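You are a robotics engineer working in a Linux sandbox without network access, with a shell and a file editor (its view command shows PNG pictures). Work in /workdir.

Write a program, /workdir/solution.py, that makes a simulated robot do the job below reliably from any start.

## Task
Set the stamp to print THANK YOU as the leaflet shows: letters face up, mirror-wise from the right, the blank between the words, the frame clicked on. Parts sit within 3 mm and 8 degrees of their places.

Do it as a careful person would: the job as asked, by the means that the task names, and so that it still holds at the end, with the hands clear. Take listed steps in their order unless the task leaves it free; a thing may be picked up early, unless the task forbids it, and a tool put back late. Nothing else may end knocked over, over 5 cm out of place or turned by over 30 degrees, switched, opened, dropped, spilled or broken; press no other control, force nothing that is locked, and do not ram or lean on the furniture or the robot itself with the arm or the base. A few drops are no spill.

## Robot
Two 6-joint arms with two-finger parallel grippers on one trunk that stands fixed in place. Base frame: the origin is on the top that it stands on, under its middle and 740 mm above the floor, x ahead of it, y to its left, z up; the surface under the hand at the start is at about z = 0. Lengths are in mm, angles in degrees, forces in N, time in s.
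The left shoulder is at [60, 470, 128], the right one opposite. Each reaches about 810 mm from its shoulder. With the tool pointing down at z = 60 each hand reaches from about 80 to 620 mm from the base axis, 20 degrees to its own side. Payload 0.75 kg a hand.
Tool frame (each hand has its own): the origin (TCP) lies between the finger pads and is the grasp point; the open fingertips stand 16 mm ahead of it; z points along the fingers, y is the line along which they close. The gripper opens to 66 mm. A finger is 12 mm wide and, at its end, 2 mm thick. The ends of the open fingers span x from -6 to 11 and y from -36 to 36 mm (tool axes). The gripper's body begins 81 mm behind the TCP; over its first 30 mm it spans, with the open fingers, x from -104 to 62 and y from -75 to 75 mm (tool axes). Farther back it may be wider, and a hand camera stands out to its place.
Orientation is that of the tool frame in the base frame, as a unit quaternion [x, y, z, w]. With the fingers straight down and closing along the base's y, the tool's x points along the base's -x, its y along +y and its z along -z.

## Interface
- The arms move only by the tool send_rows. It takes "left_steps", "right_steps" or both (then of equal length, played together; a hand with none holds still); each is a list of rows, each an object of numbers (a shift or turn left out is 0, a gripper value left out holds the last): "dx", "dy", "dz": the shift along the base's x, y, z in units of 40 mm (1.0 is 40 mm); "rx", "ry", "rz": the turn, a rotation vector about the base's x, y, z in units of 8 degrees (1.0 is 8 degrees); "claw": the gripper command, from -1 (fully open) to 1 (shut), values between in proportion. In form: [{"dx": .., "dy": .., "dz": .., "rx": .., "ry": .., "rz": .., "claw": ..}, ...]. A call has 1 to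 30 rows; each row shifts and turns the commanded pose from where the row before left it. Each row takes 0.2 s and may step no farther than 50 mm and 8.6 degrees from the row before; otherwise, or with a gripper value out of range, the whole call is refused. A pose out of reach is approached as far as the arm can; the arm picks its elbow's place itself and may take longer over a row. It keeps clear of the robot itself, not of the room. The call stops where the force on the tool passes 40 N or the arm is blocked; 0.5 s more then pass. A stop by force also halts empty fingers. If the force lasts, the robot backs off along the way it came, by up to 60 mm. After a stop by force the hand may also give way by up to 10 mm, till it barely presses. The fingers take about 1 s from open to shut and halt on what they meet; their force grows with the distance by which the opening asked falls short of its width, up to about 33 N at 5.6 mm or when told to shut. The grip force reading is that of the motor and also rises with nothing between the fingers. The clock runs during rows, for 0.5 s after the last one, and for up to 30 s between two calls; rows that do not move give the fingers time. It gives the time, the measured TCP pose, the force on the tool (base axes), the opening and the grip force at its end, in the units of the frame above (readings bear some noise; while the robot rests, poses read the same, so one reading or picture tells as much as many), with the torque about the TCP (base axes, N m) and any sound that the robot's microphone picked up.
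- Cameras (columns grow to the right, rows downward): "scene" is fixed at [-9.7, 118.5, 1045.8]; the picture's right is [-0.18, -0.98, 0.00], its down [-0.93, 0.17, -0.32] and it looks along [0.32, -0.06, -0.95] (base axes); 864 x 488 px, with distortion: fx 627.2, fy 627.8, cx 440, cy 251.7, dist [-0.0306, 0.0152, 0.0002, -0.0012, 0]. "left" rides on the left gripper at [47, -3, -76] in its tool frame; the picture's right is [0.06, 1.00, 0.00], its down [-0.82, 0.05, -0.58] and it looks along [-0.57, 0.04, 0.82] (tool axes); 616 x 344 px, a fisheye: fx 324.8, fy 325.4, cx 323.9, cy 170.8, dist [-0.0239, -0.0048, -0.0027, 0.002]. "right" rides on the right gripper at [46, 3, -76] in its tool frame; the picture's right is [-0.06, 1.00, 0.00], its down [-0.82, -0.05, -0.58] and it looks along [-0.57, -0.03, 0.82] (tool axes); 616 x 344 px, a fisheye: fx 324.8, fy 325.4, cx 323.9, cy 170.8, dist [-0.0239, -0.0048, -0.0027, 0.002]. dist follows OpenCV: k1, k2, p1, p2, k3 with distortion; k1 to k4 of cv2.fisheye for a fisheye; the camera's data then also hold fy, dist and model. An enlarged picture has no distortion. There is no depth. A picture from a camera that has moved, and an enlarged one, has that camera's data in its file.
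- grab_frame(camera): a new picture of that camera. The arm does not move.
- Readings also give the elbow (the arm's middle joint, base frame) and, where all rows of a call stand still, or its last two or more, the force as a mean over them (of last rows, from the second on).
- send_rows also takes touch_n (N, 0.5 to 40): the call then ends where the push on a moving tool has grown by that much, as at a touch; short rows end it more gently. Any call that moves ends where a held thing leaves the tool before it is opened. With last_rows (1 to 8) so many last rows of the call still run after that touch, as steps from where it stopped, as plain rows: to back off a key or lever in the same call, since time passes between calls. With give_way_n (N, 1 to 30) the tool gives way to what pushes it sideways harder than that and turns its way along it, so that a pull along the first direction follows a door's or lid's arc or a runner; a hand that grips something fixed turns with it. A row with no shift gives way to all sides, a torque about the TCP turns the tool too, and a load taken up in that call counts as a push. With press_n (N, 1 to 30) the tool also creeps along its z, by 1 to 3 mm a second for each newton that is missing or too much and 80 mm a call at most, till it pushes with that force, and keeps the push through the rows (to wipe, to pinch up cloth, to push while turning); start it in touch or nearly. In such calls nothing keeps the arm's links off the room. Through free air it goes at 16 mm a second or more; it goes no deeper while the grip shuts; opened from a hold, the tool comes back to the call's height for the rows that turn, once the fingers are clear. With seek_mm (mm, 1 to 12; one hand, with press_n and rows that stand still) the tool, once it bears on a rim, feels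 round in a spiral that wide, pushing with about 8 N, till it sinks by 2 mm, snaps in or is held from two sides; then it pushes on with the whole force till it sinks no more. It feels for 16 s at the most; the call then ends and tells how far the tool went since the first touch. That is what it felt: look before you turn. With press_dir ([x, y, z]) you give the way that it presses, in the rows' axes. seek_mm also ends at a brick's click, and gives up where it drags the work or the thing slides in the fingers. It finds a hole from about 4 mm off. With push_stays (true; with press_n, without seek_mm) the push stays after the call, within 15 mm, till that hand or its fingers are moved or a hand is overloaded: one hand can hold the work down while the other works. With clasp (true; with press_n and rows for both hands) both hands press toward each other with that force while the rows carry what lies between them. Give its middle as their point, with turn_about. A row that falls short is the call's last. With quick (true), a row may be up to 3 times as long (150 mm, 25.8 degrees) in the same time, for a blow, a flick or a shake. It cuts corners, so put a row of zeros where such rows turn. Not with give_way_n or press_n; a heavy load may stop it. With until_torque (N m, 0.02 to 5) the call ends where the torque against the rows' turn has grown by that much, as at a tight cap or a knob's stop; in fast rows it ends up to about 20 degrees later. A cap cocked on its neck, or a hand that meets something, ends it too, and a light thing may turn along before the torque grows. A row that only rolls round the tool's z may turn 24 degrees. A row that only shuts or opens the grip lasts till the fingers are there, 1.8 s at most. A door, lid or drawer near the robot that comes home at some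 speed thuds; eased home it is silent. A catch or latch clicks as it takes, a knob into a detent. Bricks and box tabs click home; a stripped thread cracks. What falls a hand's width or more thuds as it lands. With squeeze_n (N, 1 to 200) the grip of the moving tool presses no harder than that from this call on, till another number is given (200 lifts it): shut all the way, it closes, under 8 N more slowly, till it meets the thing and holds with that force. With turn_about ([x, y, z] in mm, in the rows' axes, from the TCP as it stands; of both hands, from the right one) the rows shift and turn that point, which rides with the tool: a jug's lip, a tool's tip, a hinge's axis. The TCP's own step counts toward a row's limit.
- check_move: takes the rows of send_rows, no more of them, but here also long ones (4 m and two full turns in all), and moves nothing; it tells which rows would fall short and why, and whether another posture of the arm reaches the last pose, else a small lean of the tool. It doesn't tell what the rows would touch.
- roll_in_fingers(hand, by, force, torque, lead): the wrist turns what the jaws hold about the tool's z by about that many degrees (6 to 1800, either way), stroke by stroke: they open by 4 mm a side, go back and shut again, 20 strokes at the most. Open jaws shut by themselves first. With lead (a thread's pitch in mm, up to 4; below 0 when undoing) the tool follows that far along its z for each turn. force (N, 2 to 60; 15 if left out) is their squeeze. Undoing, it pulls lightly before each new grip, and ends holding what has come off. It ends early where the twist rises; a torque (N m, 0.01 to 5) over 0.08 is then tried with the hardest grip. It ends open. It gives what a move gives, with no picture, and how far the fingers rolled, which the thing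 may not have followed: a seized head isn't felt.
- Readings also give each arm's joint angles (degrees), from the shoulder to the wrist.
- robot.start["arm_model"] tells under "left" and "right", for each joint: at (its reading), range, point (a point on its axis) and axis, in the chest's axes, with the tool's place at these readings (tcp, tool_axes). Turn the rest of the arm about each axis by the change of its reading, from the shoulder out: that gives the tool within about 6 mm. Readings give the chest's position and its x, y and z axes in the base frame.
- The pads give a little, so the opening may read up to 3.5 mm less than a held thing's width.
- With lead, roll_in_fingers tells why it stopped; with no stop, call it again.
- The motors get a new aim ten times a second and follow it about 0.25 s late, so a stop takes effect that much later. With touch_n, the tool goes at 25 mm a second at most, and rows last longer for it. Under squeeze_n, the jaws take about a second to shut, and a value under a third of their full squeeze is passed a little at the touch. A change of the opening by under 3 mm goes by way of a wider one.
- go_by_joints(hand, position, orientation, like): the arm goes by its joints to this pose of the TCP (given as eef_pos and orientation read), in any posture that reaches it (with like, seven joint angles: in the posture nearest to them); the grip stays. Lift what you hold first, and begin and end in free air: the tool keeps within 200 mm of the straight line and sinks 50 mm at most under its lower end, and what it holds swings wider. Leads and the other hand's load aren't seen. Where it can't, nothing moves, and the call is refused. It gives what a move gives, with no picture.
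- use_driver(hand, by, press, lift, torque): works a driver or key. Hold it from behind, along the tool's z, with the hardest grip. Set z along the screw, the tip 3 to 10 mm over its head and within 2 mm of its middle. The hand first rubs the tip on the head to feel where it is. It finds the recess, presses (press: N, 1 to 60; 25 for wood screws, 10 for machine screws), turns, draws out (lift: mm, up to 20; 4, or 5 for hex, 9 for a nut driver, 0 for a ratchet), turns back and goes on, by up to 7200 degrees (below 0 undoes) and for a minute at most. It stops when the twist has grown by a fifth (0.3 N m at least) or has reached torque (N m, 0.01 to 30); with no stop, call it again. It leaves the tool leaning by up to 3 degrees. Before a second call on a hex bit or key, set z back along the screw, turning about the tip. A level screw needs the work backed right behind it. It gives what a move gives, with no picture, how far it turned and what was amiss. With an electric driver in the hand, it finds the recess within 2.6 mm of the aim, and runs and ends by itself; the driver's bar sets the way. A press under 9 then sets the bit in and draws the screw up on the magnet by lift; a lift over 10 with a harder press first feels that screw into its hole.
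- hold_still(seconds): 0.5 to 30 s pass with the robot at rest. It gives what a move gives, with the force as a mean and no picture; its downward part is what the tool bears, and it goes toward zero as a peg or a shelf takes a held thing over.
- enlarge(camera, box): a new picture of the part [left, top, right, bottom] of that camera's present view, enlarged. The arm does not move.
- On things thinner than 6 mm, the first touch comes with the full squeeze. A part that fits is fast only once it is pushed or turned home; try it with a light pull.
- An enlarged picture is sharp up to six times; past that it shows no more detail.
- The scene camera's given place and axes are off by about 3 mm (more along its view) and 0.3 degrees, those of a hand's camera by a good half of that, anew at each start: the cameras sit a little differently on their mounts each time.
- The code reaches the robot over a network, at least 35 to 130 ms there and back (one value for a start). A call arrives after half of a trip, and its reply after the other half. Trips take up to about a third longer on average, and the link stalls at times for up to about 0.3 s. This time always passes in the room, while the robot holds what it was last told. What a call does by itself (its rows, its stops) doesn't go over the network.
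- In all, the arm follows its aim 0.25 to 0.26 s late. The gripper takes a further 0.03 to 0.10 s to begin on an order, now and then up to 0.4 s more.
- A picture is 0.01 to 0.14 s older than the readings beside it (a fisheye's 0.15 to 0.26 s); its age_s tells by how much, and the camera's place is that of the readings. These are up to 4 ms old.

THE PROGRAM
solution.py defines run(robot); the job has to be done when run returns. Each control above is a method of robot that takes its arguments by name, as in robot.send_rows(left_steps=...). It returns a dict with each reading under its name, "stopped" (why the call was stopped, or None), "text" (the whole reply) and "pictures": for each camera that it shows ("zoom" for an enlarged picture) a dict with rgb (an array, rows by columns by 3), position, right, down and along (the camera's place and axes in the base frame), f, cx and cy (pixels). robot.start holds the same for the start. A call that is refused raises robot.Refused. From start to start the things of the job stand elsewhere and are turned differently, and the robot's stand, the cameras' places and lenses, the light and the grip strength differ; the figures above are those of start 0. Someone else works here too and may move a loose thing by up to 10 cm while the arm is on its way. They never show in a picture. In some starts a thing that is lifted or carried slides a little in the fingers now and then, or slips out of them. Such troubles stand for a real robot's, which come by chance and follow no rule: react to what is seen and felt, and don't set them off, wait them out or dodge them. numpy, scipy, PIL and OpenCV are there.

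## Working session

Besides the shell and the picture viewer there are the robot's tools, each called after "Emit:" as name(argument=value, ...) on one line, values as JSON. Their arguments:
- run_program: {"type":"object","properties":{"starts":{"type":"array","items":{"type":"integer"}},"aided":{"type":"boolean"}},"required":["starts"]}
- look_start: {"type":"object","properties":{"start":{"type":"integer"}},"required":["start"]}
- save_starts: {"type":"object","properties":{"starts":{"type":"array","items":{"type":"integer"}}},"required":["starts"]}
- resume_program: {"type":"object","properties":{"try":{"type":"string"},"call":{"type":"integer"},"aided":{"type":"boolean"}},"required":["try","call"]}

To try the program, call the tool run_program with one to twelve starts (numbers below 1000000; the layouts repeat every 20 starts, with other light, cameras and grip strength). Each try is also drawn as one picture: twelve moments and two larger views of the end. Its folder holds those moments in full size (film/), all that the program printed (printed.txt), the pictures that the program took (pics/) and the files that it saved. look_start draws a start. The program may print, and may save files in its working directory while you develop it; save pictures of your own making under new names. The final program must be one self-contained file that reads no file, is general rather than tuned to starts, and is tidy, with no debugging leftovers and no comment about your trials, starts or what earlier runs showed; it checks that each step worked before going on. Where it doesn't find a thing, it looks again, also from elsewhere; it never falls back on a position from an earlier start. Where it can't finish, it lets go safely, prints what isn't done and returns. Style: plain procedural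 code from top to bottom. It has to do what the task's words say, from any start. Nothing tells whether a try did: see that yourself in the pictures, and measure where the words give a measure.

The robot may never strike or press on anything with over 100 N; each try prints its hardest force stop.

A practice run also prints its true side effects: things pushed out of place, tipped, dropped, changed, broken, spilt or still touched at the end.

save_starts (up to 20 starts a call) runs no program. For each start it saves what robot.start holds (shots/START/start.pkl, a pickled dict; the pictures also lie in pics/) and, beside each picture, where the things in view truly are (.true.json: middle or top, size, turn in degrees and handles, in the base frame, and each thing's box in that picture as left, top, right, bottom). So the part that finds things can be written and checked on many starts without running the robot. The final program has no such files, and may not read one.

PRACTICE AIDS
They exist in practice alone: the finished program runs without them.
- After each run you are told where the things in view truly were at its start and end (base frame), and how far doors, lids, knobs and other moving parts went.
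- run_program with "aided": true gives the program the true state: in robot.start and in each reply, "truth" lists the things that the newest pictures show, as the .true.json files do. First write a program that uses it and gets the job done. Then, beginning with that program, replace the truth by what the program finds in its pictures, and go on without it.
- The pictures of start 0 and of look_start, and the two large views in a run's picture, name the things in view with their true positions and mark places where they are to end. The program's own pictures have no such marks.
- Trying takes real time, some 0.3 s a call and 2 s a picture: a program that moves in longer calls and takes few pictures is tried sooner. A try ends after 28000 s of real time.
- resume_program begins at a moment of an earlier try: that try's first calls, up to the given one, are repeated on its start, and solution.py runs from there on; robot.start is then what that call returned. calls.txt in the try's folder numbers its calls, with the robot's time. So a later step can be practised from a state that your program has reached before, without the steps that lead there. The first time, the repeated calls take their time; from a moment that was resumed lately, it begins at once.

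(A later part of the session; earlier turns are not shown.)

```bash
cd /workdir; cat dev/src/70_job.py
```

```text
# ---------------------------------------------------------------- looking with the hands

def look_from(job, point, distance, margin, arms=None, **wishes):
    """Take a hand camera to where it sees a point; gives the arm and the picture."""
    plan = plan_look(job, point, distance, arms or [arm for arm in job.arms if not arm.load], **wishes)
    if plan is None:
        return None, None
    travel(job, plan.arm, plan.poses[0], opening=FULL_OPENING)
    return plan.arm, hand_view(job, plan.arm, [point], margin)


def calibrate_arm(job, arm):
    """Learn the bias of an arm's joints from its view of the holder or the frame."""
    for part, T in ((holder_shape(job.seated), job.holder), (frame_shape(), job.frame.pose)):
        view = look_from(job, T[:3, 3], 170, 200, [arm])[1]
        if view:
            found = locate(view, part, turned(T, range(-10, 11, 2)), 70, tries=6, peaks=2, detail=.4)
            found = true_ends(view, part, refine(view, part, found.pose, 8))
            if merit(found) > .62 and norm(difference(found.pose, T)[:3]) < 40:
                learn_bias(arm, found.pose, T, (2.5, 2.5, 2.5, 1, 1, 1))
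                return


def survey_again(job):
    """Look with the scene camera at what the arms hid from it."""
    if job.busy:
        park(job, job.busy)
    for arm in job.arms:
        go_aside(job, arm, second_home(arm))
    survey(job, thorough=job.last_seen is not None)
    for arm in job.arms:
        go_aside(job, arm, home(arm))
    job.surveyed_twice = True


def search_further(job):
    """Look for all that is still missing: once more with the scene camera, then piece by piece with a hand camera."""
    if not job.surveyed_twice:
        return survey_again(job)
    if not job.unsearched:
        job.dead_ends += 1
        raise Mishap("something is missing")
    place = job.unsearched.pop(0)
    arm, view = look_from(job, place, 200, 200)
    if view:
        if job.leaflet is None:
            find_leaflet(job, view)
        nearby = place + grid(110, ((-110, -110), (110, 110)))
        find_frame_and_holder(job, view, nearby, lambda part, T: view)
        if job.holder is not None or not job.seated:
            for block in blocks_in(job, view, job.last_seen is not None):
                note_block(job, block)


def update_holder(job, view, wide, slack=(10, 10, 10, 1, 1, 5)):
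    """Fit the holder near its known pose; a wide view also tells its pockets apart."""
    part, fits = holder_shape(job.seated), []
    for reach, yaws in ((9, (-3, 0, 3)), (22, (-6, -3, 0, 3, 6))) if wide else ((4, (0,)), (8, (-2, 0, 2))):
        if all(found.score < .7 for found in fits):
            fits.append(refine(view, part, job.holder, reach, slack, yaws))
    found = max(fits, key=merit)
    if wide:
        found = true_ends(view, part, found, slack)
    if found.score < .6:
        raise Mishap("the holder is not where it was")
    job.holder = found.pose


def level_by(job, arm, T, expected):
    """Learn the arm's bias from a block seen at T, if it rests on level ground; gives its corrected pose."""
    up = T[:3, :3] @ min((turn(tilt)[2] for tilt in RESTING_TILTS), key=lambda way: angle(way, T[2, :3]))
    level = moved(T, np.r_[0, 0, 0, np.degrees(np.cross(up, EZ))])
    lowest, ground = apply(level, BLOCK_CORNERS)[:, 2].min(), surface(job, T[:3, 3])
    if angle(up, EZ) > 4 or abs(lowest - ground) > 7 or abs(board_margin(job, T[:3, 3])) < 12:
        return T
    shift = (expected - T)[:3, 3] * [1, 1, 0]
    doubt = 3 if norm(shift) < 9 else 100
    return learn_bias(arm, T, pose(shift) @ lying_on(ground, level), (doubt, doubt, 1.5, .7, .7, 5))


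def examine_block(job, arm, view, block):
    """Replace what is known of a block by what a close view shows there; gives the new entry, or None."""
    middle = middle_of(block.pose)
    if beside(job.holder, middle) < 8:
        update_holder(job, view, wide=True)
    hide_behind_parts(job, view)
    place = np.r_[middle[:2], surface(job, middle)]
    found = find_blocks(view, [[block.pose]], 25, FREE, .52)
    for other in found:
        other.score += .07
    for guesses, slack, enough in ((resting_poses(place), FREE, 1.05), (any_poses(middle), LOOSE, .82)):
        if not any(other.score > enough and gap_in_view(view, other.pose, block.pose) < 15 for other in found):
            found += find_blocks(view, [guesses], 25, slack, .58 if slack is FREE else .66)
    found = distinct(view, unseated(job, view, found))
    if not found:
        job.blocks = [other for other in job.blocks if other is not block]
        return None
    new = min(found, key=lambda other: norm(middle_of(other.pose) - middle) - 20 * (other.name == block.name)
              - 60 * other.score)
    if new.name in SYMMETRIC or (new.name == "H" and new.pose[2, 2] < .9):
        new.pose = nearer_way_round(new.pose, block.pose)
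    new.pose, new.checked = level_by(job, arm, new.pose, block.pose), True
    if new.clarity > .6:
        new.clarity = 1.
    note_block(job, new)
    job.blocks = [other for other in job.blocks if other is not block]
    return new


def examine_frame(job, view):
    found = refine(view, frame_shape(), job.frame.pose, 20, yaws=(-4, 0, 4))
    if found.score < .65:
        return None
    job.frame = Record(name="frame", pose=found.pose)
    return job.frame


def seats_of(name):
    return [seat(name), seat(name) @ spin(180 * EZ)] if name in SYMMETRIC else [seat(name)]


def seat_error(job, thing):
    """The shift and the turn by which a thing is off its seat, in the holder's axes."""
    errors = [difference(inv(job.holder) @ thing.pose, goal) for goal in seats_of(thing.name)]
    return min(errors, key=norm)


def is_seated(job, thing):
    error, high = seat_error(job, thing), 4.5 if thing.name == "frame" else 2.7
    return norm(error[:2]) < 2.7 and error[2] < high and norm(error[3:]) < 8


def settle_account(job, thing):
    """Count a part as seated if it is; else it stays among the loose ones."""
    if thing.name not in PARTS or not is_seated(job, thing):
        return False
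    job.seated = tuple(name for name in PARTS if name in job.seated or name == thing.name)
    job.blocks = [other for other in job.blocks if other is not thing]
    job.frame = None if thing is job.frame else job.frame
    job.last_seen, job.dead_ends = None, 0
    return True


def check_letters(job):
    """Look along the whole row; a letter that is not plainly right in its pocket is dealt with anew."""
    for names in (WORD[:4], WORD[4:]):
        middle = np.mean([middle_of(job.holder @ seat(name)) for name in names], axis=0)
        view = look_from(job, middle, 100, 65, along=job.holder[:3, 0])[1]
        if view is None:
            continue
        update_holder(job, view, wide=True)
        for name in names:
            others = tuple(other for other in job.seated if other != name)
            view.covers = [(holder_shape(others), job.holder)]
            found = fit(view, block_shape(name), job.holder @ seat(name), (2, 2, 1, 2, 2, 2))
            block = Record(name=name, pose=found.pose, clarity=1., checked=True)
            letter, T, clarity = read_letter(view, found.pose)
            if clarity > .9 and letter != "H":
                block.name, block.pose = letter, T
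            if found.share and (found.score < .5 or block.name != name or not is_seated(job, block)):
                job.seated = others
                job.blocks.append(block)
    job.row_checked = True


# ---------------------------------------------------------------- handling the parts

def grasp(job, arm, thing, grip):
    """Close the fingers on a thing that has just been looked at; tells whether they hold it."""
    goal = thing.pose @ grip.pose @ pose(grip.sink * EZ)
    for attempt in range(5):
        approach(job, arm, goal, -21 * goal[:3, 2], opening=grip.opening)
        off = apply(inv(goal), tool_pose(arm)[:3, 3])
        if norm(off[:2]) < 2 + attempt / 4 and -3 < off[2] < 2:
            break
    if off[2] < -1.2:
        go_on(job, arm, min(-off[2], 3) * goal[:3, 2])
    held = inv(tool_pose(arm)) @ thing.pose
    send(job, arm, [], opening=0, rest=3)
    if abs(arm.opening - grip.width) > 3:
        let_go(job, arm, grip.opening)
        return False
    held[1, 3] -= (held @ grip.pose)[1, 3]
    arm.load, arm.held, arm.grip = thing, held, grip
    job.blocks = [other for other in job.blocks if other is not thing]
    return True


def let_go(job, arm, opening):
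    """Open the fingers and draw them back; what they held is entered where it was left."""
    thing, arm.load = arm.load, None
    if thing:
        thing.pose = tool_pose(arm) @ arm.held
        job.blocks += [thing] * (thing is not job.frame)
    send(job, arm, [], opening=opening, rest=2)
    glide(job, arm, tool_pose(arm) @ pose(-38 * EZ), stride=13, rest=1)


def find_load(job, arm, view):
    """See how the load sits in the fingers; tells whether it was seen."""
    if arm.opening < arm.grip.width - 5:
        raise Mishap("the fingers are empty")
    tool, part = tool_pose(arm), shape_of(arm.load.name)
    found = locate(view, part, [tool @ arm.held], 3)
    if found.score < .72:
        pivot = tool @ pose((3, 0, 8))
        slid = [pivot @ pose(depth * EZ) @ spin(tilt * EY) @ inv(pivot) @ tool @ arm.held
                for depth, tilt in product((-3, 0, 3, 6), (-30, -20, -10, -4, 0, 4, 10, 20, 30))]
        found = max(found, locate(view, part, slid, 6, tries=6), key=lambda fitted: fitted.score)
    if found.score > .55:
        arm.held = inv(tool) @ found.pose
    arm.load.pose = tool @ arm.held
    return found.score > .55


def compare_with_seat(job, arm, goal, wide):
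    """See the load and the holder in one picture; tells whether the load was seen."""
    thing = arm.load
    around = corners((-30, 0, 12), (30, 0, 12)) * (3 if wide else 1, 1, 1)
    view = hand_view(job, arm, np.vstack([apply(tool_pose(arm) @ arm.held, corners_of(thing.name)),
                                          apply(job.holder @ goal, around)]), 20)
    view.covers = [(holder_shape(job.seated), job.holder)] * (not wide)
    seen = find_load(job, arm, view)
    update_holder(job, masking(view, solids_of(shape_of(thing.name), thing.pose)), wide)
    return seen


def misfit(job, arm, goal):
    """How far the load is above its seat, and how far its farthest corner is beside that."""
    base = corners_of(arm.load.name)[:8:2]
    off = apply(inv(job.holder) @ tool_pose(arm) @ arm.held, base) - apply(goal, base)
    return off[:, 2].mean(), abs(off[:, :2]).max()


def insert(job, arm, goal):
    """Lower the load onto its seat and let go; tells whether it went down."""
    thing = arm.load
    rim, release = (LETTER_HEIGHT - POCKET_DEPTH, 4) if thing is job.frame else (POCKET_DEPTH, 2.5)

    def tool_at(height):
        return job.holder @ pose(height * EZ) @ goal @ inv(arm.held)

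    travel(job, arm, tool_at(rim + 27), 16 * EZ)
    seen = compare_with_seat(job, arm, goal, wide=True)
    for attempt in range(14):
        up = job.holder[:3, 2]
        room = clearance(obstacles(job, thing), tool_at(release + 2), round(arm.grip.width) + 6)
        if not seen or room < -.5 or posture(arm, tool_at(rim), 2) is None:
            return False
        approach(job, arm, tool_at(rim + 4.5), 17 * up)
        height, aside = misfit(job, arm, goal)
        if aside < 1.5 + .1 * attempt:
            seen = compare_with_seat(job, arm, goal, wide=False)
            height, aside = misfit(job, arm, goal)
        if seen and aside < .9 + .05 * attempt:
            go_on(job, arm, (rim - 5.5 - height) * up)
            seen = compare_with_seat(job, arm, goal, wide=False)
            height, aside = misfit(job, arm, goal)
            if height < rim - 2.8 and aside < 3.5:
                go_on(job, arm, min(0, release - height) * up)
                let_go(job, arm, arm.grip.opening)
                return True
        if height < rim + 1:
            glide(job, arm, pose((rim + 8 - height) * up) @ tool_pose(arm), stride=6)
    return False


def set_down(job, arm, rest):
    """Leave the load at rest in a free place."""
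    thing = arm.load
    travel(job, arm, raised(release_pose(thing, rest, arm.held)[0], 14), 16 * EZ)
    find_load(job, arm, hand_view(job, arm, apply(tool_pose(arm) @ arm.held, corners_of(thing.name)), 20))
    approach(job, arm, raised(release_pose(thing, rest, arm.held)[0], -1), 15 * EZ)
    let_go(job, arm, arm.grip.opening)
    thing.pose = rest


def set_aside(job, arm):
    """Get rid of the load in the easiest free place, in whichever way it will rest there."""
    thing, options = arm.load, []
    for rest in free_poses(job, thing, RESTING_TILTS[:1] if thing is job.frame else RESTING_TILTS[:5]):
        tool, tip = release_pose(thing, rest, arm.held)
        options.append((tip + 40 * (rest[2, 2] < .9), arm, arm.grip.opening, (tool,), rest))
    plan = cheapest(obstacles(job, thing), options)
    if plan is None:
        job.dead_ends += 1
        raise Mishap("there is no free place")
    set_down(job, arm, plan.detail)


def move_on(job, thing):
    """Take a thing one step toward its seat: there, or to a place from which that is easier."""
    plan = plan_move(job, thing, seats_of(thing.name) if thing.name else [])
    if plan is None and thing is not job.frame and not thing.checked:
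        return inspect(job, thing)
    if plan is None:
        job.dead_ends += 1
        raise Mishap(f"there is no way to grip the {thing.name or 'block'}")
    arm, grip, tool = plan.arm, plan.detail.grip, plan.poses[0]
    travel(job, arm, tool @ LOOK_BACK, -16 * tool[:3, 2], opening=min(grip.opening + 14, FULL_OPENING))
    view = hand_view(job, arm, apply(thing.pose, corners_of(thing.name)), 32)
    seen = examine_frame(job, view) if thing is job.frame else examine_block(job, arm, view, thing)
    if seen is None:
        job.last_seen = thing.pose[:3, 3] * [1, 1, 0]
        job.failures.append((arm.hand, tool))
        raise Mishap(f"the {thing.name or 'block'} is not where it was")
    change = difference(seen.pose, thing.pose)
    if settle_account(job, seen) or seen.name != thing.name or norm(change[:3]) > 12 or norm(change[3:]) > 14:
        return
    if clearance(obstacles(job, seen), seen.pose @ grip.pose, grip.opening) < -1 or not grasp(job, arm, seen, grip):
        job.failures.append((arm.hand, tool))
    elif plan.detail.seat is None:
        set_down(job, arm, plan.detail.rest)
    elif insert(job, arm, plan.detail.seat):
        confirm_seat(job, arm, seen)
    else:
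        job.failures.append((arm.hand, plan.poses[1]))
        set_aside(job, arm)


def confirm_seat(job, arm, thing):
    """After letting go, see where the thing has come to rest."""
    part, goal = shape_of(thing.name), nearer_way_round(job.holder @ seat(thing.name), thing.pose)
    view, goal = hand_view(job, arm, apply(goal, corners_of(thing.name)), 35), inv(job.holder) @ goal
    update_holder(job, masking(view, solids_of(part, job.holder @ goal)), False, (10, 10, 10, .3, .3, 5))
    view.covers = [(holder_shape(job.seated), job.holder)]
    found = locate(view, part, [raised(job.holder @ goal, height) for height in (0, 5, 10)], 2, (3, 3, 3, 3, 3, 3))
    thing.pose = found.pose
    if found.score > .55:
        settle_account(job, thing)


def advance_letter(job, name):
    """Take the next step toward seating a letter: find it, make sure of it, or move it."""
    named = [block for block in job.blocks if block.name == name]
    unchecked = sorted((block for block in job.blocks if not block.checked),
                       key=lambda block: (block.clarity > .8) - block.score / 2)
    unreadable = [block for block in job.blocks if block.checked and block.name is None]
    spares_found = SPARES <= {block.name for block in job.blocks if block.clarity > .8}
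    if named:
        block = max(named, key=lambda other: other.clarity)
        if block.clarity > .8 or block.checked or block.pose[2, 2] > .9:
            return move_on(job, block)
        return inspect(job, block)
    if unchecked and unchecked[0].clarity < .8:
        return inspect(job, unchecked[0])
    if unreadable and spares_found:
        return move_on(job, unreadable[0])
    if unchecked and (not job.unsearched or len(job.blocks) + len(job.seated) >= BLOCK_COUNT and job.surveyed_twice):
        return inspect(job, unchecked[0])
    return search_further(job)


def inspect(job, block):
    """Look at a block's letter from close by."""
    block.checked = True
    arm, view = look_from(job, middle_of(block.pose), 75, 45, facing=block.pose[:3, 2])
    seen = view and examine_block(job, arm, view, block)
    if seen:
        settle_account(job, seen)
    elif view:
        job.phantoms.append(block.pose)


def press_frame(job):
    """Press on both rails of the frame, in the middle and then toward its ends, till it clicks."""
    for x, force in ((0, 10), (0, 20), (55, 14), (-55, 14)):
        ways = [seat("frame") @ pose((x, 0, 0), turn(yaw * EZ) @ turn(pitch * EY) @ DOWN) @ pose((-3, 0, -16))
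                for yaw, pitch in product((0, 180), (0, -12, 12, -22, 22))]
        plan = cheapest(obstacles(job), [(.05 * norm(difference(job.holder @ way, tool_pose(arm))), arm, 26,
                                          (raised(job.holder @ way, 6),), way) for arm, way in product(job.arms, ways)])
        if plan and not job.clicked:
            arm = plan.arm
            travel(job, arm, raised(job.holder @ plan.detail, 38), 16 * EZ, opening=26)
            update_holder(job, hand_view(job, arm, [job.holder[:3, 3]], 90), wide=True)
            approach(job, arm, raised(job.holder @ plan.detail, 5), 17 * EZ)
            send(job, arm, [], rest=8, press_n=force, press_dir=(-job.holder[:3, 2]).tolist())
            arm.command = forward(arm, arm.joints)[0]
            glide(job, arm, raised(tool_pose(arm), 45), stride=13)
            park(job, arm)
    if not job.clicked:
        job.dead_ends += 2
        raise Mishap("the frame has not clicked")


def recover(job):
    """After a mishap: rise, get out of the way and look at everything again."""
    arm = job.busy
    if arm:
        if arm.load and arm.opening < arm.grip.width - 5:
            job.last_seen, arm.load = tool_pose(arm)[:3, 3] * [1, 1, 0], None
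        glide(job, arm, raised(tool_pose(arm), 12))
        park(job, arm)
    if job.holder is not None:
        job.last_holder, job.holder = job.holder, None
    if job.frame is not None and all(arm.load is not job.frame for arm in job.arms):
        job.last_frame, job.frame = job.frame.pose, None
    survey(job, thorough=False)
    job.upset = job.surveyed_twice = False


def prepare(job):
    """Take the arms out of the scene camera's view, and find the things."""
    for arm in job.arms:
        go_aside(job, arm, home(arm))
        calibrate_mount(job, arm)
    level_scene(job)
    survey(job, thorough=False)


def next_step(job):
    missing = [name for name in WORD if name not in job.seated]
    loaded = [arm for arm in job.arms if arm.load]
    if job.board is None:
        prepare(job)
    elif job.upset:
        recover(job)
    elif job.holder is None or frame_missing(job):
        search_further(job)
    elif loaded:
        set_aside(job, loaded[0])
    elif job.uncalibrated:
        calibrate_arm(job, job.uncalibrated.pop())
    elif missing:
        advance_letter(job, missing[0])
    elif not job.row_checked:
        check_letters(job)
    elif job.frame:
        move_on(job, job.frame)
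    else:
        press_frame(job)


def new_job(robot):
    arms = [make_arm(robot.start, hand) for hand in ("left", "right")]
    return Record(robot=robot, arms=arms, uncalibrated=list(arms), busy=None,
                  scene=make_view(robot.start["pictures"]["scene"]), levelling=np.eye(4),
                  board=None, leaflet=None, holder=None, frame=None, blocks=[], seated=(),
                  unsearched=[], phantoms=[], failures=[], last_seen=None, last_holder=None, last_frame=None,
                  dead_ends=0, upset=False, surveyed_twice=False, row_checked=False, clicked=False)


def leave(job):
    """Put down what is still held, and take the hands clear."""
    for arm in job.arms:
        if arm.load:
            set_aside(job, arm)
    if job.busy:
        park(job, job.busy)


def run(robot):
    job = new_job(robot)
    for _ in range(120):
        if job.clicked or job.dead_ends > 3:
            break
        try:
            next_step(job)
        except (Mishap, robot.Refused) as mishap:
            print("Looking again:", mishap)
            job.upset = True
    try:
        leave(job)
    except (Mishap, robot.Refused) as mishap:
        print("The hands could not be taken clear:", mishap)
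    undone = [name for name in PARTS if name not in job.seated] + ["the click"] * (not job.clicked)
    print("Not done: " + ", ".join(undone) if undone else "The stamp is set to THANK YOU and the frame is clicked on.")
```

```bash
cd /workdir; cat dev/trace.py dev/lib.py dev/build.py dev/ed.py dev/lg.sh dev/stats.py
```

```text
# ================= DEV ONLY
import pickle, traceback, time, copy
np.set_printoptions(precision=1, suppress=True, linewidth=200)
DEV = Record(calls=0, t=0, depth=0, view=None, views=0, truth={}, log=[], cpu0=time.process_time(), states=[], job=None)
def say(*a):
    with open('log.txt','a') as f: print(f"[{DEV.calls:3d} {DEV.t:6.1f}s cpu{time.process_time()-DEV.cpu0:5.0f}]"+'  '*DEV.depth, *a, file=f)
class Recorder:
    def __init__(s, robot): s.robot=robot; s.start=robot.start; s.Refused=robot.Refused
    def __getattr__(s, name):
        def call(**kw):
            r=getattr(s.robot,name)(**kw)
            DEV.calls+=1; DEV.t=r.get('time_s',DEV.t)
            for t in r.get('truth') or []: DEV.truth[t['name']]=t
            k={a:b for a,b in r.items() if a!='pictures'}
            k['pictures']={c:{a:(b if a!='rgb' else cv2.imencode('.png',b)[1]) for a,b in p.items()} for c,p in (r.get('pictures') or {}).items() if c=='zoom'}
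            DEV.log.append((name,kw,k))
            if r.get('stopped'): say('STOPPED',r['stopped'])
            for l in r.get('text','').split('\n'):
                if 'heard' in l: say('HEARD',l)
            return r
        return call
def overlay(name, view, items):
    im=view.image.astype(np.uint8).copy()
    im[cv2.morphologyEx(view.masked,cv2.MORPH_GRADIENT,np.ones((2,2),np.uint8))>0]=(255,255,0)
    covers,view.covers=view.covers,[]
    for part,T in items:
        P,px,n,w=visible_edges(view,part,T)
        for u in px[in_sight(view,P)]: cv2.circle(im,(int(u[0]*16),int(u[1]*16)),14,(0,255,0),-1,cv2.LINE_AA,4)
    view.covers=covers
    cv2.imwrite(f'o{DEV.calls:03d}_{name}.jpg',im[:,:,::-1])
def P(T):
    if T is None: return 'None'
    return f"{T[:3,3]} h{heading(T):.1f} z{np.round(T[:3,2],2).tolist()}"
def B(b):
    if b is None: return 'None'
    return f"{b.name} {P(b.pose)} cl{getattr(b,'clarity',0):.2f} sc{getattr(b,'score',0):.2f}"
def all_parts(job):
    return known_parts(job)+[(shape_of(a.load.name),a.load.pose) for a in job.arms if a.load and a.load is not job.frame]
def wrap(name, before=None, after=None):
    f=globals()[name]
    def g(*a,**k):
        if before: say(name, before(*a,**k))
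        DEV.depth+=1
        try: r=f(*a,**k)
        finally: DEV.depth-=1
        if after:
            m=after(r,*a,**k)
            if m is not None: say('=',name, m)
        return r
    globals()[name]=g
def setview(r,*a,**k): DEV.view=r
wrap('hand_view',after=setview)
def ov(name):
    overlay(name,DEV.view,all_parts(DEV.job)); return ''
def a_survey(r,job,*a,**k):
    DEV.job=job
    say('holder',P(job.holder)); say('frame',B(job.frame)); say('leaflet',P(job.leaflet)); say('board',P(job.board))
    for b in job.blocks: say('  ',B(b))
    return ''
wrap('survey',lambda *a,**k:'',a_survey)
wrap('calibrate_arm',lambda job,arm:arm.hand,lambda r,job,arm:f"bias {arm.bias} mount {arm.mount[:3,3]}"+ov('calib'))
wrap('search_further',lambda job:job.unsearched[:1],lambda r,job:ov('search'))
wrap('inspect',lambda job,b:B(b))
wrap('move_on',lambda job,b:B(b))
wrap('plan_move',None,lambda r,*a:'None' if r is None else f"{r.arm.hand} cost {r.cost:.0f} seat {r.detail.seat is not None} grip {P(r.detail.grip.pose)} tool {P(r.poses[0])} -> {P(r.poses[1])}")
wrap('examine_block',None,lambda r,job,arm,*a:B(r)+f" bias {arm.bias}"+ov('exam'))
wrap('examine_frame',None,lambda r,job,*a:B(r)+ov('examf'))
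wrap('grasp',None,lambda r,job,arm,*a:f"{r} open {arm.opening} held {difference(arm.held,inv(arm.grip.pose)) if r else ''}")
wrap('insert',lambda *a:'',lambda r,*a:r)
wrap('set_down',lambda job,arm,rest:P(rest),lambda r,*a:ov('setdown'))
wrap('set_aside',lambda *a:'')
wrap('compare_with_seat',None,lambda r,job,arm,goal,wide:f"{'W' if wide else ''}{'' if r else 'UNSEEN'} err {difference(inv(job.holder)@arm.load.pose,goal)} held {difference(arm.held,inv(arm.grip.pose))} holder {P(job.holder)} sc {DEV.sc[-3:]}"+ov('cmp'))
wrap('approach',None,lambda r,job,arm,goal,*a,**k:f"{difference(tool_pose(arm),goal)[:3]}")
wrap('survey_again',lambda *a:'')
DEV.sc=[]
def a_sc(r,*a,**k): DEV.sc=DEV.sc[-5:]+[round(float(r.score),2)]
wrap('refine',None,a_sc); wrap('locate',None,a_sc)
wrap('confirm_seat',None,lambda r,job,arm,t:f"{seat_error(job,t)} seated {job.seated} sc {DEV.sc[-3:]}"+ov('conf'))
wrap('check_letters',lambda *a:'',lambda r,job:f"{job.seated}"+ov('row'))
wrap('press_frame',lambda *a:'',lambda r,job:job.clicked)
wrap('recover',lambda *a:'')
wrap('leave',lambda *a:'')
def b_step(job):
    DEV.job=job
    s=copy.copy(job); s.robot=None; s.scene=None
    DEV.states.append((DEV.calls,pickle.dumps(s)))
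    return '-'*20
_next=next_step
def next_step(job):
    b_step(job)
    try: _next(job)
    except Mishap as m:
        say('MISHAP',m)
        try: ov('mishap')
        except Exception: pass
        raise
    if DEV.t>LIMIT: raise SystemError('time limit')
LIMIT=800
_run=run
def run(robot):
    try: _run(Recorder(robot))
    except Exception:
        say(traceback.format_exc()); print(traceback.format_exc()[-700:])
    finally:
        print('time',DEV.t,'calls',DEV.calls,'cpu',round(time.process_time()-DEV.cpu0))
        st={a:b for a,b in robot.start.items()}
        pickle.dump((st,DEV.log,DEV.states),open('log.pkl','wb'))
import sys; sys.path.insert(0,'/workdir/dev')
from core import *
import pickle,json,glob,time
exec(open('/workdir/dev/devlib.py').read().split('class Recorder')[0]); exec('def overlay'+open('/workdir/dev/devlib.py').read().split('def overlay')[1].split('def grip')[0])
def undist_scene(p):
    K=np.array([[p['f'],0,p['cx']],[0,p['fy'],p['cy']],[0,0,1]]); K2=K.copy(); K2[1,1]=p['f']
    q=dict(p); q['rgb']=cv2.undistort(p['rgb'],K,np.array(p['dist']),None,K2); return q
def truths(s):
    T={}
    for f in sorted(glob.glob(f'/workdir/shots/{s%20}/pics/*.true.json')):
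        d=json.load(open(f)); d=d if isinstance(d,list) else d.get('things',d)
        for t in d: T[t['name']]=t
    return T
def pic(p):
    p=dict(p); p['rgb']=cv2.imdecode(p['rgb'],1); return p
def wrap(a,m=360): return (a+m/2)%m-m/2
class Fake:
    """scene camera from the tiles of run 005"""
    def __init__(s,n):
        s.start=pickle.load(open(f'/workdir/shots/{n}/start.pkl','rb')); s.truth,am,log=pickle.load(open(f'/workdir/runs/005_start{n}/log.pkl','rb'))
        s.full=undist_scene([e[3] for e in log if e[0]=='pic' and e[2]=='full'][0]); s.tiles=[e[3] for e in log if e[0]=='pic' and e[2]=='tile']; s.n=0
    def enlarge(s,camera,box):
        s.n+=1; p=s.full; w=max(box[2]-box[0],(box[3]-box[1])*16/9); k=864/w; c=np.array([box[0]+box[2],box[1]+box[3]])/2
        q=dict(p,f=p['f']*k,cx=431.5+(p['cx']-c[0])*k,cy=242.5+(p['cy']-c[1])*k); im=np.zeros((486,864,3),np.uint8)
        for t in [p]+s.tiles:
            z=q['f']/t['f']; src=t['rgb'] if z>.8 else cv2.GaussianBlur(t['rgb'],(0,0),.4/z)
            M=np.float32([[z,0,q['cx']-z*t['cx']],[0,z,q['cy']-z*t['cy']]]); m=np.zeros(src.shape[:2],np.uint8); m[2:-2,2:-2]=1
            m=cv2.warpAffine(m,M,(864,486),flags=0)>0; im[m]=cv2.warpAffine(src,M,(864,486),flags=cv2.INTER_CUBIC)[m]
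        q['rgb']=im; return dict(pictures=dict(zoom=q))
def views(*runs,kind=None):
    out=[]
    for run in runs:
        for d in pickle.load(open(f'/workdir/runs/{run}/views.pkl','rb')):
            if kind is None or d['kind'] in kind: out.append(Record(**d))
    return out
def view_of(d):
    return Record(camera=d.camera,image=cv2.imdecode(d.png,1).astype(np.float32),blurred={},maps={},focal=d.focal,centre=d.centre,masked=cv2.imdecode(d.mask,0),covers=[])
R10=('010_start0','010_start1','010_start3','010_start6')
import functools
@functools.cache
def runlog(run): return pickle.load(open(f'/workdir/runs/{run}/log.pkl','rb'))
def state(run,n):
    """the job at the last step that began at or before call n"""
    st,log,states=runlog(run); return pickle.loads([s for k,s in states if k<=n][-1] if states[0][0]<=n else states[0][1])
class One:
    def __init__(s,run,n): s.start,log,_=runlog(run); s.r=log[n-1][2]
    def enlarge(s,**k): return dict(s.r,pictures=dict(zoom=pic(s.r['pictures']['zoom'])))
def hand_at(run,n,job):
    st,log,_=runlog(run); hand=log[n-1][1]['camera']; arm=[a for a in job.arms if a.hand==hand][0]
    if not hasattr(arm,'given_mount'): arm.given_mount=make_arm(st,hand).mount
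    take_reading(arm,[r for name,kw,r in log[:n] if hand+'_eef_pos' in r][-1]); job.robot=One(run,n)
    return arm,hand_view(job,arm,[tool_pose(arm)[:3,3]])
def fake(n):
    """scene camera from run 005 (int) or from the first survey of a traced run"""
    if isinstance(n,int):
        r=Fake(n); r.truths=truths(n); return r
    st,log,states=runlog(n); r=Fake.__new__(Fake); r.start=st; r.n=0
    P=[pic(x['pictures']['zoom']) for name,kw,x in log[:states[0][0]] if name=='enlarge' and kw['camera']=='scene']
    r.full=P[0]; r.tiles=sorted(P[1:],key=lambda p:p['f']); r.truths=truths(int(n.split('start')[1])); return r
def fake_job(n):
    r=fake(n); arms=[make_arm(r.start,h) for h in('left','right')]
    for a in arms: a.joints=posture(a,raised(home(a),6))
    return Record(robot=r,arms=arms,scene=make_view(r.start['pictures']['scene']),levelling=np.eye(4),board=None,leaflet=None,holder=None,frame=None,blocks=[],seated=(),unsearched=[],phantoms=[],failures=[],last_seen=None,busy=None,last_holder=None,last_frame=None)
class Stop(Exception): pass
class Replayer:
    def __init__(s,run,first,last): s.start,s.log,_=runlog(run); s.n=first; s.last=last; s.Refused=Stop
    def __getattr__(s,name):
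        def call(**kw):
            if s.n>=s.last: raise Stop()
            nm,k,r=s.log[s.n]; s.n+=1; assert nm==name,(nm,name,s.n)
            return dict(r,pictures={c:pic(p) for c,p in r['pictures'].items()})
        return call
def rerun(run,n,mod=None):
    """run the step that holds call n again on the recorded replies"""
    import core; mod=mod or core
    st,log,states=runlog(run); k,s=[(k,s) for k,s in states if k<n][-1]; job=pickle.loads(s)
    job.robot=Replayer(run,k,n); job.scene=make_view(st['pictures']['scene']); rerun.job=job
    try: mod.next_step(job)
    except (Stop,mod.Mishap) as e: return job,e
    return job,None
def draw(view,items,size=500):
    im=view.image.astype(np.uint8).copy(); im[view.masked>0]//=2
    im=(255*(im/255)**.7).astype(np.uint8)
    for part,T in items:
        P,px,n,w=visible_edges(view,part,T); k=in_sight(view,P); px,n=px[k],n[k]
        if not len(px): continue
        sc=pixels_per_mm(view,P[k].mean(0)); off,cl=nearest_edges(view,px,n,max(1,.15*sc),sc); fo=cl*np.exp(-.5*(off/max(1,.15*sc))**2)
        for u,q,l in zip(px,fo,cl): cv2.circle(im,(int(u[0]*16),int(u[1]*16)),24,(0,255,0) if q>.6 else (0,0,255) if l<.6 else (255,0,0),-1,cv2.LINE_AA,4)
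    return cv2.resize(im,(size,size*im.shape[0]//im.shape[1]),interpolation=cv2.INTER_AREA)
def sheet(ims,cols,name='a'):
    ims=list(ims); ims+=[ims[0]*0]*(-len(ims)%cols); cv2.imwrite(f'/workdir/v/{name}.png',np.vstack([np.hstack(ims[i:i+cols]) for i in range(0,len(ims),cols)])[:,:,::-1])
import sys,glob
tail=sys.argv[1:]
src=''.join(open(f).read() for f in sorted(glob.glob('/workdir/dev/src/[0-9]*.py')))
open('/workdir/dev/core.py','w').write(src)
if tail!=['none']:
    open('/workdir/solution.py','w').write(src+''.join(open('/workdir/dev/'+t).read() for t in tail))
import re
class F:
    def __init__(s,name):
        import glob
        s.p=glob.glob(f'/workdir/dev/src/{name}*')[0] if name[0].isdigit() else name; s.s=open(s.p).read()
    def rep(s,a,b):
        assert s.s.count(a)==1,(s.s.count(a),a); s.s=s.s.replace(a,b); s.save()
    def cut(s,name,new):
        m=re.search(r'^def '+name+r'\(.*?(?=^def |^@cache|^# ---|\Z)',s.s,re.S|re.M); assert m,name
        s.s=s.s[:m.start()]+(new.strip('\n')+'\n\n\n' if new else '')+s.s[m.end():]; s.save()
    def save(s): open(s.p,'w').write(s.s.rstrip('\n')+'\n')
#!/bin/bash
# lg.sh run from to [pattern]
sed -E 's/cpu +[0-9]+//; s/ +/ /g; s/\[ /[/g; s/compare_with_seat/cmp/; s/examine_/ex_/; s/ holder \[[^]]*\] h[-0-9.]+ z\[[^]]*\] sc/ sc/; s/z\[-?0.0, -?0.0, 1.0\]/up/g' runs/$1/log.txt | awk -v a=${2:-0} -v b=${3:-99999} '{n=$1; gsub(/\[/,"",n); if (n+0>=a && n+0<=b) print}' | grep -v -E '^\[[0-9 .s]+\] (leaflet|board|[A-Z] \[|blank \[|= survey|insert $|= set_down)' | grep -E "${4:-.}" | cut -c1-190
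import sys,re,glob,numpy as np
for f in sorted(glob.glob(f'/workdir/runs/{sys.argv[1]}_start*/log.txt')):
    L=open(f).read().split('\n'); out=[]; cur=None; g=0; hs=[]; 
    for l in L:
        if re.search(r'\] +move_on',l): name=l.split('move_on ')[1].split()[0][0]
        if '= grasp False' in l: out.append('!grasp'+name)
        if re.search(r'\] +insert $',l): cur=[0,0]
        if cur is not None and '= approach' in l: cur[0]+=1
        if cur is not None and 'compare_with_seat' in l: cur[1]+=1
        if '= insert' in l: out.append(f"{name}{cur[0]-1}/{cur[1]-1}"+('' if 'True' in l else 'FAIL')); cur=None
        if re.search(r'\] +set_down',l): out.append('>'+name)
        if re.search(r'\] +inspect',l): out.append('?')
        if re.search(r'\] +search_further',l): out.append('S')
        if 'MISHAP' in l: out.append('MISHAP'); cur=None
        if 'STOPPED' in l: out.append('STOP')
        if 'UNSEEN' in l: out.append('unseen')
        if 'HEARD' in l: out.append(l.split('heard:')[1].split()[0])
        if '= confirm_seat' in l:
            e=np.array(re.search(r'\[([^\]]*)\] seated',l).group(1).split(),float)
            if e[2]>2 or np.hypot(*e[:2])>1.5 or np.linalg.norm(e[3:])>4: out.append(f'conf{e}')
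    print(f.split('/')[3][9:],' '.join(out))
```

```bash
cd /workdir; python dev/stats.py 013; grep -n "move_on H" runs/013_start32/log.txt; bash dev/lg.sh 013_start32 30 90 | head -70
```

```text
28 T5/5 H1/2 A3/4 N2/3 K1/2 b3/4 Y6/7 O3/4 U1/2 f1/2 snap
29 T2/3 H2/3 conf[-2.9  0.3  7.6  0.8  2.   0.3] A2/3 N4/5 K1/2 b5/6 conf[-0.4  0.8  5.2  0.6  0.4  0.1] !graspb >N b1/2 Y7/8 O4/5 U2/3 f2/4 conf[-0.3 -0.1  2.3  0.3 -0.6  0.2] snap
30 T5/6 ? ? ? H1/2 >A A3/4 N3/3 K1/2 b5/4 Y3/3 O2/2 U7/7 f6/7 snap
31 T2/3 H4/5 A3/4 N2/3 K1/2 ? >b b2/3 Y1/2 ? >O O2/3 U3/5 f2/3 snap
32 T9/10 H14/14FAIL >H H5/6 A3/4 N3/4 K4/5 b2/3 Y1/2 O1/2 MISHAP >U U4/5 f3/4 snap
33 T1/2 H1/2 A2/3 >N N7/8 ? >K K2/3 MISHAP >b b13/19 >Y Y2/3 O2/2 U1/2 f1/2 snap
34 T2/2 ? >H H2/3 A1/2 N4/3 K3/4 b8/9 Y6/4 O8/9 U2/2 MISHAP >f f3/4 snap
35 T1/2 H8/6 A3/3 N9/10 K6/6 b1/2 Y3/4 ? >O O2/3 U2/3 MISHAP >f f1/2 conf[-0.3 -0.   2.4  0.3  0.1  0.2] snap
36 T3/3 H5/6 A1/2 MISHAP N8/8 K1/2 MISHAP >b b4/5 Y6/7 O2/3 U2/2 f4/5 snap
37 T2/2 >H H1/2 A1/2 >N N4/3 K2/3 b14/19FAIL >b b4/3 Y3/4 O1/2 U1/2 f1/2 snap
38 T3/4 H7/6 ? MISHAP ? ? ? S ? ? ? ? ? ? ? ? ? ? S ? S ? S ? ? ? ? ? ? ? ? S ? ? ? ? S ? ? ? ? ? ? ? ? >A >A MISHAP ? >A A1/2
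39 T2/3 ? S H3/3 A4/5 >N N3/4 >K K1/2 ? S ? ? ? ? S ? ? ? S ? ? S ? >b b3/4FAIL >b b2/3 Y5/5 O1/2 U3/3 f2/2 snap
53:[ 58  111.0s cpu   51] move_on H [301.6 179.    9. ] h36.1 z[-0.0, -0.0, 1.0] cl1.00 sc1.14
96:[100  183.9s cpu   56] move_on H [422.8 173.3   9. ] h-60.0 z[0.0, 0.0, 1.0] cl1.00 sc1.18
[30 71.4s ] = approach [-0.7 -0.3 0.5]
[31 72.9s ] = grasp True open 13.9 held [-0.7 -0. 0.6 0. -0.2 -0.2]
[33 83.1s ] = approach [-1.6 0.7 0.4]
[34 83.1s ] = cmp W err [0.7 0.6 37.9 -0.5 0.4 -0.3] held [-1.1 0.2 2.4 -0.1 0.7 0.1] sc [0.85, 0.76, 0.75]
[35 85.7s ] = approach [1.3 0.6 -0.5]
[36 85.7s ] = cmp err [0.6 -3.3 15.9 -0. -0.1 -0. ] held [-1.1 0.3 2.1 -0.4 0.3 -0. ] sc [0.84, 0.72, 0.74]
[37 88.0s ] = approach [0.2 0. 0.2]
[38 88.0s ] = cmp err [0.3 -1.9 16.5 -0. 0.4 -0.1] held [-1.1 0.3 2.1 -0.3 0.3 -0. ] sc [0.84, 0.74, 0.74]
[39 90.4s ] = approach [0.6 -0. 0.3]
[40 90.4s ] = cmp err [-0.1 -2.2 16.7 -0.1 -0.1 0.2] held [-1.1 0.3 2.1 -0.3 0.3 -0. ] sc [0.85, 0.74, 0.74]
[41 92.7s ] = approach [0.4 -0.6 0.2]
[42 92.7s ] = cmp err [-0.4 -1.7 16.5 -0. 0.2 -0.2] held [-1.2 0.3 2.1 -0.3 0.2 0. ] sc [0.85, 0.72, 0.72]
[43 95.1s ] = approach [-0.1 -0.7 -0. ]
[44 95.1s ] = cmp err [0. -1.5 16. -0. 0.3 -0.1] held [-1.1 0.3 2.1 -0.3 0.2 -0. ] sc [0.86, 0.73, 0.73]
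[45 97.5s ] = approach [0. -0. 0.7]
[46 97.5s ] = cmp err [0.5 -1.8 17.1 -0.2 0. 0.1] held [-1.1 0.3 2. -0.3 0.3 -0.1] sc [0.85, 0.74, 0.74]
[47 99.8s ] = approach [0.4 0.6 -0.3]
[48 99.8s ] = cmp err [0.6 -2.2 15.8 0.1 0. 0.1] held [-1.1 0.3 2.1 -0.3 0.3 -0. ] sc [0.85, 0.73, 0.73]
[49 102.2s ] = approach [0.7 1.3 -1.8]
[50 102.2s ] = cmp err [0.6 -2.9 14.7 -0.4 0.5 -0.4] held [-0.4 0.3 1.7 -0.3 1.3 -0.1] sc [0.69, 0.68, 0.68]
[51 104.7s ] = approach [-0.2 -0.7 1.2]
[52 104.7s ] = cmp err [-0.2 -1.2 17.7 -0.4 0. -0.3] held [-0.2 0.3 1.5 -0.3 1.5 -0.1] sc [0.85, 0.74, 0.74]
[54 106.6s ] = cmp err [0.1 -0.3 7.7 0. -0.1 -0.2] held [-0.6 0.1 1.8 -0. 1. -0. ] sc [0.65, 0.65, 0.65]
[57 111.0s ] = insert True
[58 111.0s ] = confirm_seat [0.2 -0. 0.6 0.3 -0.3 -0. ] seated ('T',) sc [0.66, 0.66, 0.9]
[58 111.0s ] move_on H [301.6 179. 9. ] h36.1 up cl1.00 sc1.14
[58 111.0s ] = plan_move left cost 10 seat True grip [3. 0. 32.2] h180.0 z[0.0, 0.0, -1.0] tool [304.1 180.8 41.2] h-143.9 z[0.0, 0.0, -1.0] -> [124. 39.4 48.6] h-47.7 z[0.07, 0.0, -1.0]
[60 121.4s ] = approach [0.7 0.2 0.9]
[61 121.4s ] = ex_block H [303.5 179.5 8.8] h36.0 up cl1.00 sc1.18 bias [1. 1. -1.3 -2. 1.5 -0.1]
[62 124.5s ] = approach [-1.1 -1.6 0.1]
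[63 125.9s ] = grasp True open 13.9 held [-1.9 0. 0.1 -0. -0.1 0.2]
[65 136.3s ] = approach [0.5 0.4 0.3]
[66 136.3s ] = cmp W err [-0.9 -3.1 37.9 -0.4 -0.1 0.1] held [-1.4 0.3 0. -0.3 0.5 -0.1] sc [0.87, 0.83, 0.83]
[67 139.0s ] = approach [-0.5 0.6 -0.1]
[68 139.0s ] = cmp err [1.1 -2.1 16.8 0.1 -0.5 0. ] held [-1.4 0.2 -0.4 -0.2 0.2 0.1] sc [0.83, 0.78, 0.78]
[69 141.3s ] = approach [-0.3 -0.1 -0.2]
[70 141.3s ] = cmp err [0.6 -1.5 16.2 -0.1 0.1 -0.3] held [-1.3 0.3 -0.4 -0.3 0.1 0. ] sc [0.79, 0.74, 0.74]
[71 143.8s ] = approach [0.2 0.3 -0.7]
[72 143.8s ] = cmp err [0.6 -1.7 16.3 0.2 -0.2 -0. ] held [-1.3 0.2 -0.7 -0.2 -0.1 -0.1] sc [0.8, 0.75, 0.75]
[73 146.2s ] = approach [-0. 0.2 0.2]
[74 146.2s ] = cmp err [0.7 -1.8 15.9 -0.2 0.2 -0. ] held [-1.3 0.2 -0.7 -0.2 -0. -0.1] sc [0.79, 0.75, 0.75]
[75 148.5s ] = approach [0.4 -0. 0.5]
[76 148.5s ] = cmp err [0.3 -2.1 16.7 0. 0.2 -0.1] held [-1.3 0.2 -0.5 -0.2 0.1 0. ] sc [0.79, 0.76, 0.76]
[77 151.0s ] = approach [-0.2 0.4 -0.1]
[78 151.0s ] = cmp err [0.6 -1.7 16.5 -0.3 0.3 -0. ] held [-1.3 0.3 -0.5 -0.2 0. -0. ] sc [0.81, 0.76, 0.76]
[79 153.3s ] = approach [0.3 -0.1 -0.2]
[80 153.3s ] = cmp err [0.3 -2.2 16.1 -0. -0.1 -0.3] held [-1.4 0.3 -0.3 -0.3 0.1 -0.1] sc [0.78, 0.76, 0.76]
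[81 155.8s ] = approach [-0.4 -0.1 0. ]
[82 155.8s ] = cmp err [1.3 -1.8 15.8 -0.3 -0.2 -0.2] held [-1.4 0.3 -0.4 -0.3 0.1 -0.1] sc [0.84, 0.73, 0.73]
[83 158.2s ] = approach [0.2 0.4 0. ]
[84 158.2s ] = cmp err [1.2 -2.4 15.6 0.1 0. -0.1] held [-1.4 0.3 -0.4 -0.3 0.1 -0.1] sc [0.82, 0.77, 0.77]
[85 160.6s ] = approach [-0.3 0.6 0. ]
[86 160.6s ] = cmp err [1. -2.2 16.6 -0.4 0.1 0.1] held [-1.3 0.3 -0.5 -0.2 0.1 -0.2] sc [0.83, 0.73, 0.73]
[87 162.9s ] = approach [0. 0.4 -0.7]
[88 162.9s ] = cmp err [0.8 -2.2 15.6 -0.2 0.3 -0.1] held [-1.4 0.3 -0.3 -0.3 0.2 -0.1] sc [0.8, 0.76, 0.76]
[89 165.4s ] = approach [0.5 0.5 -0.4]
[90 165.4s ] = cmp err [0.6 -2.6 15.8 0. -0.1 -0.1] held [-1.4 0.3 -0.3 -0.3 0.2 -0.2] sc [0.79, 0.76, 0.76]
```

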